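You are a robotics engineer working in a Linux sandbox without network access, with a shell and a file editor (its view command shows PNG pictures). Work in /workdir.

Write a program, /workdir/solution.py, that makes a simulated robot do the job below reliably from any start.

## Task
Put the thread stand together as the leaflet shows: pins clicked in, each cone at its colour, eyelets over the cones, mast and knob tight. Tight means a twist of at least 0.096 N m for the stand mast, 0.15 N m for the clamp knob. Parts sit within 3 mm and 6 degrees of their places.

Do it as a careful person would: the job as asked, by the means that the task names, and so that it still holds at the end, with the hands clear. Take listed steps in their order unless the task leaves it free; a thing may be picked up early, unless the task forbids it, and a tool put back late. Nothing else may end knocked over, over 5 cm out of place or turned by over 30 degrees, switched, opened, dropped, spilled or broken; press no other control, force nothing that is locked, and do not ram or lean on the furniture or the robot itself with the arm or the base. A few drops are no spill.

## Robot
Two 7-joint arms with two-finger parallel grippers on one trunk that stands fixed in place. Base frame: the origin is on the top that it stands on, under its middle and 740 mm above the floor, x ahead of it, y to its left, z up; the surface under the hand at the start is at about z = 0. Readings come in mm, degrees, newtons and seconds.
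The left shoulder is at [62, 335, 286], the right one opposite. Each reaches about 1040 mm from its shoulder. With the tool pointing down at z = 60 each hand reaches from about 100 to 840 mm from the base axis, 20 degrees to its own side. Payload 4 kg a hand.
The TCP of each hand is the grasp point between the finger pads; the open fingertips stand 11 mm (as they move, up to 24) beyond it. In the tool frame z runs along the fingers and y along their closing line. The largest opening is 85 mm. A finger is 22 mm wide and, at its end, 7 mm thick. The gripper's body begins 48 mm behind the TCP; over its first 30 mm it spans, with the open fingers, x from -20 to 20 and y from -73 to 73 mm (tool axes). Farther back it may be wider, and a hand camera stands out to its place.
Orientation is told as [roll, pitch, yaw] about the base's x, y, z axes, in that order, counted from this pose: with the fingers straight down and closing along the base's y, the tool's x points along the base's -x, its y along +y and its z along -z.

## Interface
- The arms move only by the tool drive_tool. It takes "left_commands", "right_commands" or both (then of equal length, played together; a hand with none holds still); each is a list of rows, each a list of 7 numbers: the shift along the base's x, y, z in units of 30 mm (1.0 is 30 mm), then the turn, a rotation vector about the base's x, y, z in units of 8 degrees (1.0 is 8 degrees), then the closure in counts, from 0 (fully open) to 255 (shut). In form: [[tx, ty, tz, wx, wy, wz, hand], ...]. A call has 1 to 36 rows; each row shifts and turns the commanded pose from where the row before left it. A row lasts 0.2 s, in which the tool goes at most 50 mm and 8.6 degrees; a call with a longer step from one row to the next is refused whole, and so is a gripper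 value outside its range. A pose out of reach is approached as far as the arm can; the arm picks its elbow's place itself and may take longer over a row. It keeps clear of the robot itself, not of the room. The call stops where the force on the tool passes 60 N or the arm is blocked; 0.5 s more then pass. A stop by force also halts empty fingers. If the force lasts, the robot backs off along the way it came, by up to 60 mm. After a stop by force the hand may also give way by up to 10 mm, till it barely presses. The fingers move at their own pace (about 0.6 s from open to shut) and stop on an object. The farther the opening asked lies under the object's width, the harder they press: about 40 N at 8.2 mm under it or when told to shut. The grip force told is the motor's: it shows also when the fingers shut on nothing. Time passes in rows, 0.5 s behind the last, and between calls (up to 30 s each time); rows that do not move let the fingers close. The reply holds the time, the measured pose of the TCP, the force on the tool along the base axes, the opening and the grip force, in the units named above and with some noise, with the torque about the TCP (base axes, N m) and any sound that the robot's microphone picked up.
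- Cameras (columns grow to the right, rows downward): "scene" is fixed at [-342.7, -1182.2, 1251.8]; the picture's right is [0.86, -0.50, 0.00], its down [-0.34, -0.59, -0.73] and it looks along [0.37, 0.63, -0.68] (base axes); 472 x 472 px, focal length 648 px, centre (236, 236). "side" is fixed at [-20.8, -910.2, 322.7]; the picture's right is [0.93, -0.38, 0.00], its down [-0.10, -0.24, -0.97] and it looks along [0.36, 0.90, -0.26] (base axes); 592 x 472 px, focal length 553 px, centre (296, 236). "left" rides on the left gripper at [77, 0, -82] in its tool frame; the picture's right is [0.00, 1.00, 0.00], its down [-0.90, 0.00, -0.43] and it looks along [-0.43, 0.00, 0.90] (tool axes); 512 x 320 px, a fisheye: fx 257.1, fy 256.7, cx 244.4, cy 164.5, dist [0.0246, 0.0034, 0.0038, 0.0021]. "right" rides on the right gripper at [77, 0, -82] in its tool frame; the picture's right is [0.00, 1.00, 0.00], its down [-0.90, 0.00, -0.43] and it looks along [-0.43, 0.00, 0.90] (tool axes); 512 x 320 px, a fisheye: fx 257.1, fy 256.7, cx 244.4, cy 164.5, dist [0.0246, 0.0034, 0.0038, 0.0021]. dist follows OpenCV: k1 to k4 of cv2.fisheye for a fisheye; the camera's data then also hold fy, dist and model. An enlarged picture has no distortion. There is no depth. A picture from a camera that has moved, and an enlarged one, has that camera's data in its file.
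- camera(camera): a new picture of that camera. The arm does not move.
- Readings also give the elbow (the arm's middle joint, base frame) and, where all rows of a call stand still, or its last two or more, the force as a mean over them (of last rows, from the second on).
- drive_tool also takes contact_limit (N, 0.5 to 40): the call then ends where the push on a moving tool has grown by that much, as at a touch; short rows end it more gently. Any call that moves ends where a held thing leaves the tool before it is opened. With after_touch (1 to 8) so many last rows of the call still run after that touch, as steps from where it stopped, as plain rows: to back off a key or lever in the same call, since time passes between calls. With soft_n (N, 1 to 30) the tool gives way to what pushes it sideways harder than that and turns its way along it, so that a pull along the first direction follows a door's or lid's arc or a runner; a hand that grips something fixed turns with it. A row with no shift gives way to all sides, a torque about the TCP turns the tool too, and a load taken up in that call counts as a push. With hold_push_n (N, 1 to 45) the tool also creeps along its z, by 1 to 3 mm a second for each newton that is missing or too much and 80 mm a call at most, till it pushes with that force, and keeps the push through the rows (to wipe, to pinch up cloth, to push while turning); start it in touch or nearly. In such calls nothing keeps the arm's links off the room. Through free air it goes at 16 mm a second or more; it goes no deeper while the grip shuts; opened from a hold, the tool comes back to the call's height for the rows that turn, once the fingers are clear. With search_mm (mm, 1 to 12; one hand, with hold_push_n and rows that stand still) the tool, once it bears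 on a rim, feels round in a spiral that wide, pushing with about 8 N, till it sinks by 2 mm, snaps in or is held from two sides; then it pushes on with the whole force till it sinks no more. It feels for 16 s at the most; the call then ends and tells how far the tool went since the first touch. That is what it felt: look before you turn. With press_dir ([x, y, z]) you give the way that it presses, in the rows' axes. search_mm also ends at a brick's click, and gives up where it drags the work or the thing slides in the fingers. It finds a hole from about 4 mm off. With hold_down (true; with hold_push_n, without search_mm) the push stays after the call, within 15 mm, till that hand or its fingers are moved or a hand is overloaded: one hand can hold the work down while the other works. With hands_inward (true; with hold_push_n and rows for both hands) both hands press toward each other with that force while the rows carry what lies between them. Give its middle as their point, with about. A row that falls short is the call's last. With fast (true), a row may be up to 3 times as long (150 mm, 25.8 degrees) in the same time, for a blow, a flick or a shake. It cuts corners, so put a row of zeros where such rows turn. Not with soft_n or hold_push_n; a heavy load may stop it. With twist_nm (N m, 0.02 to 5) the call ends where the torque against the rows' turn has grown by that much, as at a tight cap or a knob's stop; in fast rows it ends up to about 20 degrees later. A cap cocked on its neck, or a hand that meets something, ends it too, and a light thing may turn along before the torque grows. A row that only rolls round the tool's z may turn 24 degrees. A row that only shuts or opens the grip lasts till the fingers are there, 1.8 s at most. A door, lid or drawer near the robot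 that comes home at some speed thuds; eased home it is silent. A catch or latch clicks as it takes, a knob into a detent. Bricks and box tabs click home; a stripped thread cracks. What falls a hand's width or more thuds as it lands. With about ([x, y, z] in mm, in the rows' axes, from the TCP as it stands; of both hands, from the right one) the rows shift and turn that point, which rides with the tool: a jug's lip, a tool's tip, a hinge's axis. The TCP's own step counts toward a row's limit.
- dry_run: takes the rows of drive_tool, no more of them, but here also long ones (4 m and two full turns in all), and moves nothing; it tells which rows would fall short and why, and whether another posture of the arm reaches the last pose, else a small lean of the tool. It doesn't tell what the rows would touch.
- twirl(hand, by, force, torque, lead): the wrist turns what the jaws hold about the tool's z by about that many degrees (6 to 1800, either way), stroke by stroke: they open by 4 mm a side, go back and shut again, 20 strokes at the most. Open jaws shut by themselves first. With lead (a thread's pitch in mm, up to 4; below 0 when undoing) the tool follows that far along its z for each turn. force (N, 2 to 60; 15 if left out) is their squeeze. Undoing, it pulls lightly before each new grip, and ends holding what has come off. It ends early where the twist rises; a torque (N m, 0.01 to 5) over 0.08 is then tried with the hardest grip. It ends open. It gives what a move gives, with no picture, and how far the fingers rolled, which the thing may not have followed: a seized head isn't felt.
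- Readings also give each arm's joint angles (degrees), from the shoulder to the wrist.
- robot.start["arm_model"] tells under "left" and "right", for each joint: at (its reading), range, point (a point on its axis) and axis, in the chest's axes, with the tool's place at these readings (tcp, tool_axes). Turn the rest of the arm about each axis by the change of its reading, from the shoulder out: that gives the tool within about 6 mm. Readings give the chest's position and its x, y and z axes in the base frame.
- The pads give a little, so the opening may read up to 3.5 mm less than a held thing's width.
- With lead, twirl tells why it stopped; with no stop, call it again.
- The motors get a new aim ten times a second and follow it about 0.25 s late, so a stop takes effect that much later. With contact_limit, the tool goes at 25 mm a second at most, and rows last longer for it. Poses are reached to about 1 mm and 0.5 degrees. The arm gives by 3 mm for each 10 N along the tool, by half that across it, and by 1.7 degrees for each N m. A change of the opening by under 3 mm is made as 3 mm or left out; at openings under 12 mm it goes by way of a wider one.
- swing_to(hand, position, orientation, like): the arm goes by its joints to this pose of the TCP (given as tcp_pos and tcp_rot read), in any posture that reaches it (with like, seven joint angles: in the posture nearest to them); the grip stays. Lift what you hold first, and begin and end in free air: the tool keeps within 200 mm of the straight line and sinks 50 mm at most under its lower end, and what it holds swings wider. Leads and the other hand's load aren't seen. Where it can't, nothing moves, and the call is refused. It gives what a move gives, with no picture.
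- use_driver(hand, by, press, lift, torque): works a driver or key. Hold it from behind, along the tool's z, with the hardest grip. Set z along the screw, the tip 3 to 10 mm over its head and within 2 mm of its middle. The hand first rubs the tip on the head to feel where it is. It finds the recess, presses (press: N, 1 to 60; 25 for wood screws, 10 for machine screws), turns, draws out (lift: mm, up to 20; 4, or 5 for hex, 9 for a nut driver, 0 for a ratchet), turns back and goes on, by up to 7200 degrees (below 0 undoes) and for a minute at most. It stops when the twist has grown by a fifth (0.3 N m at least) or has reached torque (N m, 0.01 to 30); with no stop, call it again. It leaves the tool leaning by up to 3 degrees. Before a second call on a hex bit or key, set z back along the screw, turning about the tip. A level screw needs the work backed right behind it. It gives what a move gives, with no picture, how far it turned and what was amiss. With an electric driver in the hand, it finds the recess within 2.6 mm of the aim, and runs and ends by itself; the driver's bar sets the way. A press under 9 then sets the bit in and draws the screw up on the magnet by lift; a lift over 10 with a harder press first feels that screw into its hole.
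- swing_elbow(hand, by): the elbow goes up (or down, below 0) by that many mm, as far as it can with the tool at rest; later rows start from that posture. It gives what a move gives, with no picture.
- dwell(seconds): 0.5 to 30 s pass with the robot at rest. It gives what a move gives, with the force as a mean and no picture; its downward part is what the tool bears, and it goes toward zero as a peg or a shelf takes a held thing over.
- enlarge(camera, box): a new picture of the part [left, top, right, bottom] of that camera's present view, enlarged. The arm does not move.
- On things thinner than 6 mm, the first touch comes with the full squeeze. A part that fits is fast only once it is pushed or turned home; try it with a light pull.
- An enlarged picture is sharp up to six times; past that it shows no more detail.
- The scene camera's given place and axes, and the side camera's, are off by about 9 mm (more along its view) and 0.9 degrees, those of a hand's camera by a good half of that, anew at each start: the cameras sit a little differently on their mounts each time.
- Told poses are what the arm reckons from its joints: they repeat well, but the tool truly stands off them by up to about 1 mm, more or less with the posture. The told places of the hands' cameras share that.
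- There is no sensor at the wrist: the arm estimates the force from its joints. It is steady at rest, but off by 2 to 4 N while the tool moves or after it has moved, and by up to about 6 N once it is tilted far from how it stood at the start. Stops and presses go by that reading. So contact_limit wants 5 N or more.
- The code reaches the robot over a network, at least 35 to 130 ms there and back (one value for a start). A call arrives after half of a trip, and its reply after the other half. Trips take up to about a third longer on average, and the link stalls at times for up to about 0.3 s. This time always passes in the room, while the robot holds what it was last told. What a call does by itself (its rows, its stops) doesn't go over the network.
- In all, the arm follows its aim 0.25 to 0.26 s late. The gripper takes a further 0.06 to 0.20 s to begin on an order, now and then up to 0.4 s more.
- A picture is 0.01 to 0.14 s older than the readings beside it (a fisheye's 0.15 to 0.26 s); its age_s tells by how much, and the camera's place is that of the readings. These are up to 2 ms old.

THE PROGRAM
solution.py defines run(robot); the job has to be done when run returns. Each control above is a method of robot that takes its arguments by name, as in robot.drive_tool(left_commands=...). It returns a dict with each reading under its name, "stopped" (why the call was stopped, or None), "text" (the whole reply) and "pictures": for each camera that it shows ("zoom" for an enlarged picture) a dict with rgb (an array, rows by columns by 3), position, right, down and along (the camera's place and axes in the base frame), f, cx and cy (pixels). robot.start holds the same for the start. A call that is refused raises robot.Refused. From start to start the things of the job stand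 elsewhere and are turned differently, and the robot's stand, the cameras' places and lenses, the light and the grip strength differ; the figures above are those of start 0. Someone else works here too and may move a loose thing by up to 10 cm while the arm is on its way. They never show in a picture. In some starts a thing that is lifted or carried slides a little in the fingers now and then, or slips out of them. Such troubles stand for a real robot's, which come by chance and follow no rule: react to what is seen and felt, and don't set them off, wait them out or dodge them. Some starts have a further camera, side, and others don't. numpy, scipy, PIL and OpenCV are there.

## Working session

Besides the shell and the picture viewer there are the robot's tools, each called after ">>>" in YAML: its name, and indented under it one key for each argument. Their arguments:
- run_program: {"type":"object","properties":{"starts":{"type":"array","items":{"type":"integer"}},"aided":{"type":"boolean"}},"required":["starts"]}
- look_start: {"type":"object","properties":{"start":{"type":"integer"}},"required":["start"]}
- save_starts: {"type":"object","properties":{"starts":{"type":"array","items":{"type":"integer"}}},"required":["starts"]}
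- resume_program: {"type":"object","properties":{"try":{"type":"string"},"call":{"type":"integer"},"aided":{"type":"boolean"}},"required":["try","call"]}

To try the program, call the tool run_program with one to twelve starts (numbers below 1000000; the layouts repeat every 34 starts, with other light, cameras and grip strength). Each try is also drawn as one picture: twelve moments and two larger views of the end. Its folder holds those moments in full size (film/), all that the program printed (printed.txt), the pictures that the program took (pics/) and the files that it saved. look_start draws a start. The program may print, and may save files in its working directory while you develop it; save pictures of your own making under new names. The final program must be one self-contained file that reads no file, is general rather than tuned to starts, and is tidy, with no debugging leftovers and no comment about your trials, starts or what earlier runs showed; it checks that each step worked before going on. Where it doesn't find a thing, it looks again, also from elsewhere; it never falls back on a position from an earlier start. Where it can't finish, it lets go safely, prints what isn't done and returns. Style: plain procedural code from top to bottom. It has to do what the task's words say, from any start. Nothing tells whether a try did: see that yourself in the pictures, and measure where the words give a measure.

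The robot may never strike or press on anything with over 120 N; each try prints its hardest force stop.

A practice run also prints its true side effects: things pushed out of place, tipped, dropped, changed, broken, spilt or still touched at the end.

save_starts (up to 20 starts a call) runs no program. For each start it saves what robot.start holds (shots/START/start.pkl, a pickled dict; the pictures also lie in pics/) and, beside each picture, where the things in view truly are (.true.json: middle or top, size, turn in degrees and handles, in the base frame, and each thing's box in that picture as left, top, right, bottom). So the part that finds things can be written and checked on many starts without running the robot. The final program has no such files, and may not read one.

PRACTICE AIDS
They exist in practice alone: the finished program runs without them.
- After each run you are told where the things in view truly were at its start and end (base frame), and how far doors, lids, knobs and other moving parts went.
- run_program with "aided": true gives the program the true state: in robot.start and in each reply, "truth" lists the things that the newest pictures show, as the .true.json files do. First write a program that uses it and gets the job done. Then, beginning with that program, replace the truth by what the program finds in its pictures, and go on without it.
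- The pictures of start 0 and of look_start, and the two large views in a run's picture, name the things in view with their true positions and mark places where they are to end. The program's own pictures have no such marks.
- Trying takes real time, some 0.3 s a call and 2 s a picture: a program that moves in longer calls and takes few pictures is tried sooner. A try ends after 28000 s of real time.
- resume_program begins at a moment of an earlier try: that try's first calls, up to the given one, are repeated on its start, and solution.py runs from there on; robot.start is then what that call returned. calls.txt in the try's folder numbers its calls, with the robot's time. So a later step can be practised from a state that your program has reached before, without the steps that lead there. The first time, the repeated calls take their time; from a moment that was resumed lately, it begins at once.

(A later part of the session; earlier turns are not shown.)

```bash
cd /workdir && wc -l src/*
```

```text
   14 src/00_head.py
  116 src/10_motion.py
   49 src/20_camera.py
  184 src/30_fit.py
  109 src/35_shapes.py
   31 src/40_calibrate.py
  159 src/45_table.py
  179 src/50_space.py
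   88 src/55_moves.py
  227 src/60_search.py
   58 src/65_grip.py
  134 src/68_plan.py
  131 src/70_handle.py
  263 src/80_steps.py
 1742 total
```

```bash
cd /workdir && cat src/00_head.py src/10_motion.py
```

```text
import contextlib
import itertools
import math

import cv2
import numpy as np
from scipy.optimize import least_squares
from scipy.spatial import cKDTree
from scipy.spatial.transform import Rotation

HANDS = ("left", "right")
DOWN = np.diag([-1.0, 1.0, -1.0])
UP = np.array([0.0, 0.0, 1.0])
UPPER_ARM, FOREARM, WRIST = 421.0, 314.0, 309.5


class Mishap(Exception):
    """A step did not go as planned."""


def unit(v):
    return v / np.linalg.norm(v, axis=-1, keepdims=True)


def wrap(angle):
    return (angle + 180.0) % 360.0 - 180.0


def heading(v):
    return math.degrees(math.atan2(v[1], v[0]))


def turn(vector):
    """Rotation matrix of a rotation vector given in degrees."""
    return cv2.Rodrigues(np.radians(np.asarray(vector, float)))[0]


def upright(x, y, z=0.0, yaw=0.0):
    """A pose: a place and the axes there."""
    return np.array([x, y, z], float), turn([0, 0, yaw])


def into(pose, points):
    return (points - pose[0]) @ pose[1]


def out_of(pose, points):
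    return points @ pose[1].T + pose[0]


def joined(outer, inner):
    return out_of(outer, inner[0]), outer[1] @ inner[1]


def relative(outer, pose):
    return into(outer, pose[0]), outer[1].T @ pose[1]


def shifted(pose, shift):
    return pose[0] + shift, pose[1]


def tool_axes(yaw, pitch=0.0, roll=0.0):
    return turn([0, 0, yaw]) @ turn([0, pitch, 0]) @ turn([roll, 0, 0]) @ DOWN


def tool_angles(axes):
    """Yaw, pitch and roll of the tool's axes."""
    axes = axes @ DOWN
    return heading(axes[:, 0]), -math.degrees(math.asin(np.clip(axes[2, 0], -1, 1))), heading(axes[2, :0:-1])


def call(job, control, **arguments):
    try:
        reply = getattr(job["robot"], control)(**arguments)
    except job["robot"].Refused as refusal:
        raise Mishap(f"{control} was refused: {refusal}") from refusal
    if "left_tcp_pos" in reply:
        job["now"] = reply
    job["heard"] += " ".join(line for line in reply["text"].splitlines() if line.startswith("heard"))
    return reply


def tool_pose(job, hand):
    roll, pitch, yaw = job["now"][hand + "_tcp_rot"]
    return np.array(job["now"][hand + "_tcp_pos"], float), tool_axes(yaw, pitch, roll)


def aimed_pose(job, hand):
    """Where the next rows start from: the last pose asked for, or after a stop the measured one."""
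    return job["aim"][hand] or tool_pose(job, hand)


def rows_for(job, hand, poses, step=40.0):
    """Rows that lead the tool through the poses in straight pieces."""
    rows = []
    for (place, axes), (next_place, next_axes) in zip([aimed_pose(job, hand), *poses], poses):
        shift = next_place - place
        twist = Rotation.from_matrix(next_axes @ axes.T).as_rotvec(degrees=True)
        count = max(1, math.ceil(max(np.linalg.norm(shift) / step, np.linalg.norm(twist) / 8.0)))
        rows += [[*(shift / 30.0 / count).tolist(), *(twist / 8.0 / count).tolist(), job["closure"][hand]]] * count
    return rows


def drive(job, hand, poses, still=0, step=40.0, **options):
    """Lead the tool through the poses, then stand for some rows."""
    rows = rows_for(job, hand, poses, step) + [[0.0] * 6 + [job["closure"][hand]]] * still
    goal = poses[-1] if poses else aimed_pose(job, hand)
    for first in range(0, len(rows), 36):
        reply = call(job, "drive_tool", **{hand + "_commands": rows[first:first + 36]}, **options)
        if reply["stopped"] or "out of reach" in reply["text"]:
            break
    job["aim"][hand] = None if reply["stopped"] or "out of reach" in reply["text"] else goal
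    return reply


def within_reach(job, hand, poses):
    """Whether the robot itself expects to get through the poses."""
    rows = np.array(rows_for(job, hand, poses))
    rows = [[*part[:, :6].sum(axis=0).tolist(), job["closure"][hand]] for part in np.array_split(rows, min(len(rows), 36))]
    return f"{hand} hand would fall short" not in call(job, "dry_run", **{hand + "_commands": rows})


def closure_for(opening):
    return float(np.interp(opening, [0.0, 7.9, 18.0, 25.2, 85.2], [255.0, 230.0, 200.0, 180.0, 0.0]))


def set_opening(job, hand, opening):
    job["closure"][hand] = closure_for(opening)
    return drive(job, hand, [], still=4)
```

```bash
cd /workdir && cat src/20_camera.py src/30_fit.py src/35_shapes.py src/40_calibrate.py
```

```text
def told_place(picture):
    return np.array(picture["position"], float), np.stack([picture["right"], picture["down"], picture["along"]], axis=1)


def camera_of(picture, mount):
    """The picture's camera, corrected by how it truly sits on its mount."""
    axes = told_place(picture)[1]
    return {"place": picture["position"] + axes @ mount[:3], "axes": axes @ turn(mount[3:]),
            "focus": np.array([picture["f"], picture.get("fy", picture["f"])]),
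            "centre": np.array([picture["cx"], picture["cy"]]) - 0.5, "dist": picture.get("dist")}


def project(camera, points):
    seen = (points - camera["place"]) @ camera["axes"]
    if camera["dist"] is None:
        scale = 1.0 / np.maximum(seen[..., 2], 1e-6)
    else:
        aside = np.maximum(np.hypot(seen[..., 0], seen[..., 1]), 1e-9)
        angle = np.minimum(np.arctan2(aside, seen[..., 2]), 1.6)
        scale = angle * np.polyval([*camera["dist"][::-1], 1.0], angle ** 2) / aside
    return seen[..., :2] * scale[..., None] * camera["focus"] + camera["centre"]


def hand_camera(job, hand, pose=None):
    """The hand's camera with the tool at a pose, or where it is now, without taking a picture."""
    pose = pose or tool_pose(job, hand)
    picture = job["lens"][hand]
    camera = camera_of(picture, job["mount"][hand])
    return dict(camera, place=out_of(pose, into(picture["tool"], camera["place"])),
                axes=pose[1] @ picture["tool"][1].T @ camera["axes"])


def take_picture(job, hand, points=None, margin=0.0):
    """A picture from the hand: its whole view, or enlarged to show the points with a margin in mm."""
    if points is None:
        picture = call(job, "camera", camera=hand)["pictures"][hand]
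    else:
        camera = hand_camera(job, hand)
        points = np.atleast_2d(points)
        pixels = project(camera, points)
        reach = margin * camera["focus"][0] / np.linalg.norm(points - camera["place"], axis=1)[:, None]
        low = np.clip((pixels - reach).min(axis=0), [30, 0], [420, 280])
        high = np.clip((pixels + reach).max(axis=0), low + 40, [460, 320])
        picture = call(job, "enlarge", camera=hand, box=[int(v) for v in (*low, *high)])["pictures"]["zoom"]
    lens = job["lens"].get(hand)
    tool = joined(told_place(picture), relative(told_place(lens), lens["tool"])) if lens else tool_pose(job, hand)
    return dict(picture, hand=hand, tool=tool, opening=job["now"][hand + "_opening"])


def circle(centre, radius, count=48, start=0.0, span=360.0):
    """Points and tangents of a level circle or arc."""
    angle = np.radians(start + span * (np.arange(count) + 0.5) / count)
    outward = np.stack([np.cos(angle), np.sin(angle), 0 * angle], axis=1)
    return np.hstack([np.asarray(centre, float) + radius * outward, np.cross(UP, outward)])


def line(start, end, spacing):
    start, end = np.array(start, float), np.array(end, float)
    count = max(1, round(np.linalg.norm(end - start) / spacing))
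    points = start + (end - start) * (np.arange(count)[:, None] + 0.5) / count
    return np.hstack([points, np.tile(unit(end - start), (count, 1))])


def hidden_by_part(profile, points, eye, margin):
    """Which points (in the part's frame) lie behind a turned part as seen from the eye."""
    radii, heights = np.array(profile, float).T
    levels = np.linspace(heights[0] + 0.2, heights[-1] - 0.2, 50)
    rays = eye - points
    share = (levels - points[:, 2:]) / np.where(np.abs(rays[:, 2:]) < 1e-6, 1e-6, rays[:, 2:])
    aside = np.linalg.norm(points[:, None, :2] + share[..., None] * rays[:, None, :2], axis=2)
    return ((share > 0) & (share < 1) & (aside < np.interp(levels, heights, radii) + margin)).any(axis=1)


def hidden_by_box(low, high, points, eye):
    rays = np.where(np.abs(eye - points) < 1e-6, 1e-6, eye - points)
    a, b = (np.array(low) - points) / rays, (np.array(high) - points) / rays
    return np.maximum(np.minimum(a, b).max(axis=1), 0.0) < np.minimum(np.maximum(a, b).min(axis=1), 1.0)


def fingertip(opening):
    """How far the fingertips stand beyond the TCP at an opening."""
    return math.sqrt(57.5 ** 2 - (opening / 2.0 - 5.5) ** 2) - 33.0


def gripper_boxes(opening):
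    """The fingers, their links and the body as boxes in the tool's frame."""
    half, tip = min(opening, 85.0) / 2.0, fingertip(min(opening, 85.0))
    fingers = [([-11, half, tip - 40], [11, half + 13.5, tip]), ([-19, half + 2, -66], [19, half + 34, tip - 40]),
               ([-19, 20, -92], [19, 66 + half / 4.5, -62])]
    fingers = [box for low, high in fingers for box in ((low, high), ([low[0], -high[1], low[2]], [high[0], -low[1], high[2]]))]
    return np.array(fingers + [([-20, -42, -100], [20, 42, -48])], float)


def hidden_by_fingers(picture, points, eye):
    points, eye = into(picture["tool"], points), into(picture["tool"], eye)
    return np.any([hidden_by_box(low - [1.5, 0.8, 1.5], high + [1.5, 0.8, 1.5], points, eye)
                   for low, high in gripper_boxes(picture["opening"])], axis=0)


def turned_outline(shape, eye):
    """Edges that a turned part shows to an eye, both in the part's frame: its silhouette and its rings."""
    profile = np.array([(0.0, shape["profile"][0][1]), *shape["profile"], (0.0, shape["profile"][-1][1])], float)
    steps = np.diff(profile, axis=0)
    normals = unit(np.stack([steps[:, 1], -steps[:, 0]], axis=1))
    limit = (normals[:, 0] * profile[:-1, 0] + normals[:, 1] * (profile[:-1, 1] - eye[2]))
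    lean = normals[:, 0] * math.hypot(eye[0], eye[1])
    edges = [circle([0, 0, z], r) for r, z in shape["rings"]]
    for k in range(1, len(steps)):
        if tuple(profile[k]) not in shape["rings"]:
            rim = circle([0, 0, profile[k, 1]], profile[k, 0], 64)
            toward = np.cos(np.arctan2(rim[:, 1], rim[:, 0]) - math.atan2(eye[1], eye[0]))
            edges.append(rim[(lean[k - 1] * toward > limit[k - 1]) != (lean[k] * toward > limit[k])])
        if abs(limit[k]) < abs(lean[k]):
            for side in (-1, 1):
                outward = turn([0, 0, heading(eye) + side * math.degrees(math.acos(limit[k] / lean[k]))])[:, 0]
                edges.append(line(*[r * outward + z * UP for r, z in profile[k:k + 2]], 2.0))
    edges = np.vstack(edges)
    return edges[~hidden_by_part(shape["profile"], edges[:, :3], eye, -0.25)]


def visible_edges(picture, camera, shape, pose, screens):
    """The shape's edges (in its own frame) that show in the picture; screens are other turned parts."""
    edges = shape["edges"] if "edges" in shape else turned_outline(shape, into(pose, camera["place"]))
    for kind, foot in shape.get("bears", ()):
        edges = np.vstack([edges, turned_outline(SHAPES[kind], into(pose, camera["place"]) - foot)[::2] + [*foot, 0, 0, 0]])
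    points = out_of(pose, edges[:, :3])
    pixels = project(camera, points)
    keep = (pixels > 6).all(axis=1) & (pixels < np.array(picture["rgb"].shape[1::-1]) - 7).all(axis=1)
    keep &= ~hidden_by_fingers(picture, points, camera["place"])
    for other, where in screens:
        keep &= ~hidden_by_part(other["profile"], into(where, points), into(where, camera["place"]), 1.5)
    return edges[keep]


def edge_pixels(camera, edges, pose):
    pixels = project(camera, out_of(pose, edges[:, :3]))
    along = unit(project(camera, out_of(pose, edges[:, :3] + 0.1 * edges[:, 3:])) - pixels + 1e-9)
    return pixels, along[:, ::-1] * [1, -1]


def sample(image, pixels):
    flat = pixels.reshape(-1, pixels.shape[-2], 2).astype(np.float32)
    values = [cv2.remap(image, flat[k:k + 30000], None, cv2.INTER_LINEAR, borderMode=cv2.BORDER_REPLICATE)
              for k in range(0, len(flat), 30000)]
    return np.concatenate(values).reshape(pixels.shape[:-1] + image.shape[2:])


def slopes(picture, blur):
    """Slopes of brightness and two colour differences along the picture's axes, relative to the brightness."""
    blur, known = round(2.0 * blur) / 2.0, picture.setdefault("slopes", {})
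    if blur not in known:
        rgb = cv2.GaussianBlur(picture["rgb"].astype(np.float32), (0, 0), blur)
        mixed = rgb @ np.float32([[0.33, -1.0, -0.5], [0.34, 0.0, 1.0], [0.33, 1.0, -0.5]])
        level = cv2.blur(cv2.blur(mixed[..., 0], (61, 61)), (61, 61))[..., None] + 15.0
        known[blur] = [cv2.Sobel(mixed, cv2.CV_32F, dx, 1 - dx) * (blur / 3.2) / level for dx in (1, 0)]
    return known[blur]


def contrast(slope, pixels, normals):
    """Size of the step across the normals at the pixels."""
    return np.linalg.norm(sample(slope[0], pixels) * normals[..., :1] + sample(slope[1], pixels) * normals[..., 1:], axis=-1)


def nearest_edges(slope, pixels, normals, reach):
    """Offset along each normal to the best edge within reach, and that edge's contrast."""
    offsets = np.linspace(-reach, reach, int(4 * reach) + 1)
    across = pixels[:, None] + offsets[:, None] * normals[:, None]
    strength = np.mean([contrast(slope, across + k * normals[:, None, ::-1] * [1, -1], normals[:, None])
                        for k in (-1.5, 0.0, 1.5)], axis=0)
    peak = (strength[:, 1:-1] >= strength[:, :-2]) & (strength[:, 1:-1] >= strength[:, 2:])
    best = 1 + (np.sqrt(strength[:, 1:-1]) * peak * np.exp(-(offsets[1:-1] / reach) ** 2)).argmax(axis=1)
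    before, at, after = (strength[np.arange(len(best)), best + k] for k in (-1, 0, 1))
    fine = np.clip(0.5 * (before - after) / np.minimum(before - 2 * at + after, -1e-9), -0.5, 0.5)
    return offsets[best] + fine * (offsets[1] - offsets[0]), at * peak.any(axis=1)


def nudged(pose, change):
    """The pose shifted by change[:3], turned about its origin by change[3:6] and stretched along its y by change[6:] per cent."""
    return pose[0] + change[:3], turn(change[3:6]) @ pose[1] * [1.0, 1.0 + change[6:].sum() / 100.0, 1.0]


def about(axis, point, pose):
    """The freedom of a pose to turn round an axis through a point."""
    return np.r_[np.radians(np.cross(axis, pose[0] - point)), axis]


def search_pose(job, pictures, shape, pose, freedoms, grids, screens=()):
    """The pose on a grid of changes along the freedoms at which the shape's edges show best."""
    changes = np.stack(np.meshgrid(*grids), axis=-1).reshape(-1, len(grids)) @ freedoms
    turns = Rotation.from_rotvec(changes[:, 3:], degrees=True).as_matrix()
    score = np.zeros(len(changes))
    for picture in pictures:
        camera = camera_of(picture, job["mount"][picture["hand"]])
        edges = visible_edges(picture, camera, shape, pose, screens)
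        edges = edges[::1 + len(edges) // 250]
        if len(edges) < 8:
            continue
        scale = camera["focus"][0] / np.linalg.norm(pose[0] - camera["place"])
        slope = slopes(picture, max(1.0, 0.4 * scale * (grids[0][1] - grids[0][0])))
        points = (edges[:, :3] @ pose[1].T) @ turns.transpose(0, 2, 1) + (pose[0] + changes[:, None, :3])
        strength = contrast(slope, project(camera, points), edge_pixels(camera, edges, pose)[1])
        score += np.tanh(strength / 0.15).sum(axis=1)
    return nudged(pose, changes[score.argmax()])


def refine_pose(job, pictures, shape, pose, freedoms, screens=(), reach=2.0):
    """Fit the shape's edges to the pictures. Gives the pose and the share of the edges that were met."""
    views = [(p, camera_of(p, job["mount"][p["hand"]]), slopes(p, 1.0)) for p in pictures]
    share = 0.0
    for narrowing in (1.0, 0.7, 0.5, 0.35, 0.25, 0.25):
        rows, misses, weights, met = [], [], [], []
        for picture, camera, slope in views:
            edges = visible_edges(picture, camera, shape, pose, screens)
            if len(edges) < 8:
                continue
            pixels, normals = edge_pixels(camera, edges, pose)
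            scale = camera["focus"][0] / np.linalg.norm(pose[0] - camera["place"])
            window = max(2.5, reach * narrowing * scale)
            offset, strength = nearest_edges(slope, pixels, normals, window)
            moved = [project(camera, out_of(nudged(pose, 0.1 * way), edges[:, :3])) - pixels for way in freedoms]
            rows.append(10.0 * (np.array(moved) * normals).sum(axis=2).T)
            misses.append(offset)
            weights.append(np.tanh(strength / 0.1) ** 2 / (1.0 + (offset / (0.4 * window)) ** 2))
            met.append((np.abs(offset) < max(1.2, 0.3 * scale)) & (strength > 0.04))
        if not rows:
            return pose, 0.0
        rows, misses, weights = np.vstack(rows), np.concatenate(misses), np.concatenate(weights)
        weighted = rows.T * weights
        step = np.linalg.solve(weighted @ rows + 0.5 * np.eye(len(freedoms)), weighted @ misses)
        pose, share = nudged(pose, step @ freedoms), float(np.concatenate(met).mean())
    return pose, share


def base_edges():
    edges = [line([-152, y, 20], [152, y, 20], 5) for y in (-44, 72)]
    edges += [line([x, -31, 20], [x, 59, 20], 4) for x in (-165, 165)]
    edges += [circle([x, y, 20], 13, 6, start, 90)
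              for x, y, start in ((152, 59, 0), (-152, 59, 90), (-152, -31, 180), (152, -31, 270))]
    for x in SEATS:
        edges += [circle([x, 0, 20], 4.5, 32), line([x - 15, -33, 20], [x + 15, -33, 20], 2)]
        edges += [line([x + side, -34, 20], [x + side, -43, 20], 1.5) for side in (-16, 16)]
    return np.vstack(edges)


def bar_edges():
    """The guide bar's top edges, about the hub's axis."""
    edges = [circle([0, 0, 9.7], 3.4, 32), circle([0, 0, 9.7], 13, 40, -55, 290)]
    for side in (-1, 1):
        edges += [line([7 * side, -36, 9.7], [7 * side, -13, 9.7], 2),
                  line([9 * side, -37.7, 9.7], [128 * side, -37.7, 9.7], 5),
                  line([0, -47.8, 9.7], [28 * side, -47.8, 9.7], 4),
                  line([52 * side, -47.8, 9.7], [108 * side, -47.8, 9.7], 5)]
    for x in SEATS:
        edges += [circle([x, -56, 8], 8.5, 28, 120, 300), circle([x, -56, 8], 3.5, 20)]
    return np.vstack(edges)


def frame_edges(corners, spacing):
    return np.vstack([line(a, b, spacing) for a, b in zip(corners, corners[1:] + corners[:1])])


def box_points(low, high, spacing=8.0):
    steps = [np.linspace(a, b, 1 + math.ceil((b - a) / spacing)) for a, b in zip(low, high)]
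    return np.stack(np.meshgrid(*steps), axis=-1).reshape(-1, 3)


def ring(radius, height, count=12):
    return circle([0, 0, height], radius, count)[:, :3]


def turned_part(profile, rings, patches=(), tilts=()):
    """A part made by turning a profile of (radius, height) pairs about its upright axis, and the tilts it can rest at."""
    radii, heights = np.array(profile, float).T
    levels = np.linspace(heights[0], heights[-1], 2 + int(heights[-1] / 8))
    solid = [ring(r, z, 4 + 2 * int(0.35 * r)) for r, z in zip(np.interp(levels, heights, radii), levels)]
    solid += [ring(radii[-1] / 2, heights[-1], 6), ring(radii[0] / 3, 0, 6)]
    return {"round": True, "profile": profile, "rings": rings, "patches": patches, "tilts": tilts, "solid": np.vstack(solid),
            "blocks": np.array([[0, 0, 0, 0, 0, heights[-1], radii.max()]])}


def boxy_part(edges, boxes, patches):
    return {"edges": edges, "patches": patches, "tilts": (0,), "solid": np.vstack([box_points(*box) for box in boxes]),
            "blocks": np.array([[*low, *high, 0.0] for low, high in boxes])}


def leaning(points):
    """Points on the leaflet's easel, given as if it stood upright."""
    return points + 0.6 * points[:, 2:] * [0, 1, 0]


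def thread_cone(colour):
    return turned_part([(27, 0), (27.3, 8), (20.4, 92), (12.4, 98.5), (11.8, 108)], [(11.8, 108), (7.4, 108)],
                       [(colour, ring(14, 20)), (colour, ring(12, 50)), ("wood", ring(38, 0))], (0, 95, 80))


def steel(length):
    return [(material, line([0, 0, 4], [0, 0, length - 4], length / 14)[:, :3]) for material in ("grey", "dark")]


SEATS = (-120.0, -40.0, 40.0, 120.0)
COLOURS = ("red", "green", "yellow", "blue")
RACK_PINS = (0.0, 45.0, 90.0, 135.0)
RACK_MAST = 195.0
SHAPES = {
    "base": boxy_part(base_edges(), [([-165, -44, 12], [165, 72, 20]), ([-4, 52, 20], [4, 60, 34])],
                      [("white", box_points([-150, -20, 20], [150, 60, 20], 40)),
                       ("wood", frame_edges([[-177, -56, 0], [177, -56, 0], [177, 84, 0], [-177, 84, 0]], 25)[:, :3]),
                       ("coloured", np.vstack([box_points([x - 8, -38, 20], [x + 8, -38, 20]) for x in SEATS]))]),
    "leaflet": {"edges": frame_edges([[-219, 2, 3], [219, 2, 3], [219, 153, 255], [-219, 153, 255]], 8),
                "solid": np.vstack([leaning(box_points([-219, 0, 0], [219, 0, 255], 10)),
                                    box_points([-215, 20, 4], [215, 200, 4], 15), box_points([-130, 170, 0], [130, 170, 240], 20)]),
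                "patches": [("grey", leaning(box_points([-205, 0, 15], [205, 0, 15], 30))),
                            ("grey", leaning(box_points([-205, 0, 80], [205, 0, 240], 85))),
                            ("wood", box_points([-205, -12, 0], [205, -12, 0], 30)),
                            ("wood", box_points([-232, 0, 0], [-232, 60, 0], 20)),
                            ("wood", box_points([232, 0, 0], [232, 60, 0], 20))]},
    "rack": boxy_part(np.vstack([frame_edges([[-25, -20, 30], [225, -20, 30], [225, 20, 30], [-25, 20, 30]], 4)]),
                      [([-25, -20, 0], [225, 20, 30]), ([-50, -12, 0], [250, 12, 5])],
                      [("rack", box_points([-15, -11, 30], [215, 11, 30], 22)),
                       ("wood", box_points([-15, -32, 0], [215, 32, 0], 64)),
                       ("dark", np.array([[RACK_MAST, 0, 184]])), ("grey", np.array([[-37, 0, 0], [237, 0, 0]]))]),
    "bar": boxy_part(bar_edges(), [([-130, -65, 2], [130, -38, 10]), ([-13, -38, 2], [13, 13, 10])],
                     [("dark", box_points([-120, -43, 9], [120, -43, 9], 20)), ("dark", box_points([0, -30, 9], [0, 6, 9])),
                      ("wood", np.array([[x, y, 0] for x in (-90, -70, -22, 22, 70, 90) for y in (-58, -27)]))]),
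    "pad": turned_part([(28, 0), (29, 1), (29, 8), (28, 9)], [(4.5, 9), (29, 8)],
                       [("dark", ring(12, 9)), ("dark", ring(23, 9)), ("wood", ring(37, 0))], (0, 20)),
    "knob": turned_part([(12.8, 0), (12.8, 16.5)], [], [("dark", ring(7, 9)), ("wood", ring(21, 0))], (0, 90)),
    "insert": turned_part([(17, 0), (17, 12), (12.5, 40), (9, 44)], [(4.5, 44)],
                          [("white", ring(9, 20)), ("white", ring(6, 30)), ("wood", ring(26, 0))], (0, 99, 180)),
    "pin": turned_part([(3, 0), (4, 1), (4, 99), (3, 100)], [(3, 100)], steel(100), (90, 78)),
    "mast": turned_part([(8, 0), (8, 160), (8.35, 160.1), (8.35, 196), (8, 196.1), (8, 200), (3, 200.1), (3, 221), (2.1, 222)],
                        [(8.35, 160.1), (8.35, 196), (8, 200), (2.1, 222)], steel(200), (90, 83, 97)),
    **{colour + " cone": thread_cone(colour) for colour in COLOURS},
}
SHAPES["rack"]["bears"] = [("pin", np.array([x, 0, 6.0])) for x in RACK_PINS] + [("mast", np.array([RACK_MAST, 0, 6.0]))]
for plain in ("leaflet", "rack", "bar", "base"):
    SHAPES[plain]["plainness"] = 0.7
ON_TABLE = np.eye(6)[[0, 1]]
TURNING_ON_TABLE = np.eye(6)[[0, 1, 5]]
BASE_TOP = 20.0


def fit_mount(job, hand, pictures, base):
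    """Correct how the hand's camera sits, so that all its pictures agree on one base.

    Gives that base and the mean miss of its outline in pixels."""
    shape, sights = SHAPES["base"], []
    for picture in pictures:
        pose, share = refine_pose(job, [picture], shape, base, TURNING_ON_TABLE)
        if share < 0.8:
            along = np.r_[picture["along"], 0, 0, 0]
            for width, count in ((24.0, 13), (6.0, 9)):
                shifts, turns = np.linspace(-width, width, count), np.linspace(-width, width, 5) / 6.0
                pose = search_pose(job, [picture], shape, base if width > 6 else pose, np.vstack([TURNING_ON_TABLE, along]),
                                   [shifts, shifts, turns, 6.0 * turns])
        pose, share = refine_pose(job, [picture], shape, pose, np.eye(6), reach=4.0)
        camera = camera_of(picture, job["mount"][hand])
        points = visible_edges(picture, camera, shape, pose, ())[::4, :3]
        if share > 0.5:
            sights.append((picture, points, project(camera, out_of(pose, points))))
    if not sights:
        return base, np.inf

    def misses(values):
        pose = nudged(base, values[6:] @ TURNING_ON_TABLE)
        found = [project(camera_of(picture, values[:6]), out_of(pose, points)) - pixels for picture, points, pixels in sights]
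        return np.concatenate([np.vstack(found).ravel(), values[:6] / [3.0, 3.0, 6.0, 0.3, 0.3, 0.3]])

    fit = least_squares(misses, np.r_[job["mount"][hand], 0, 0, 0], loss="soft_l1")
    job["mount"][hand] = fit.x[:6]
    return nudged(base, fit.x[6:] @ TURNING_ON_TABLE), np.abs(fit.fun[:-6]).mean() * len(pictures) / len(sights)
```

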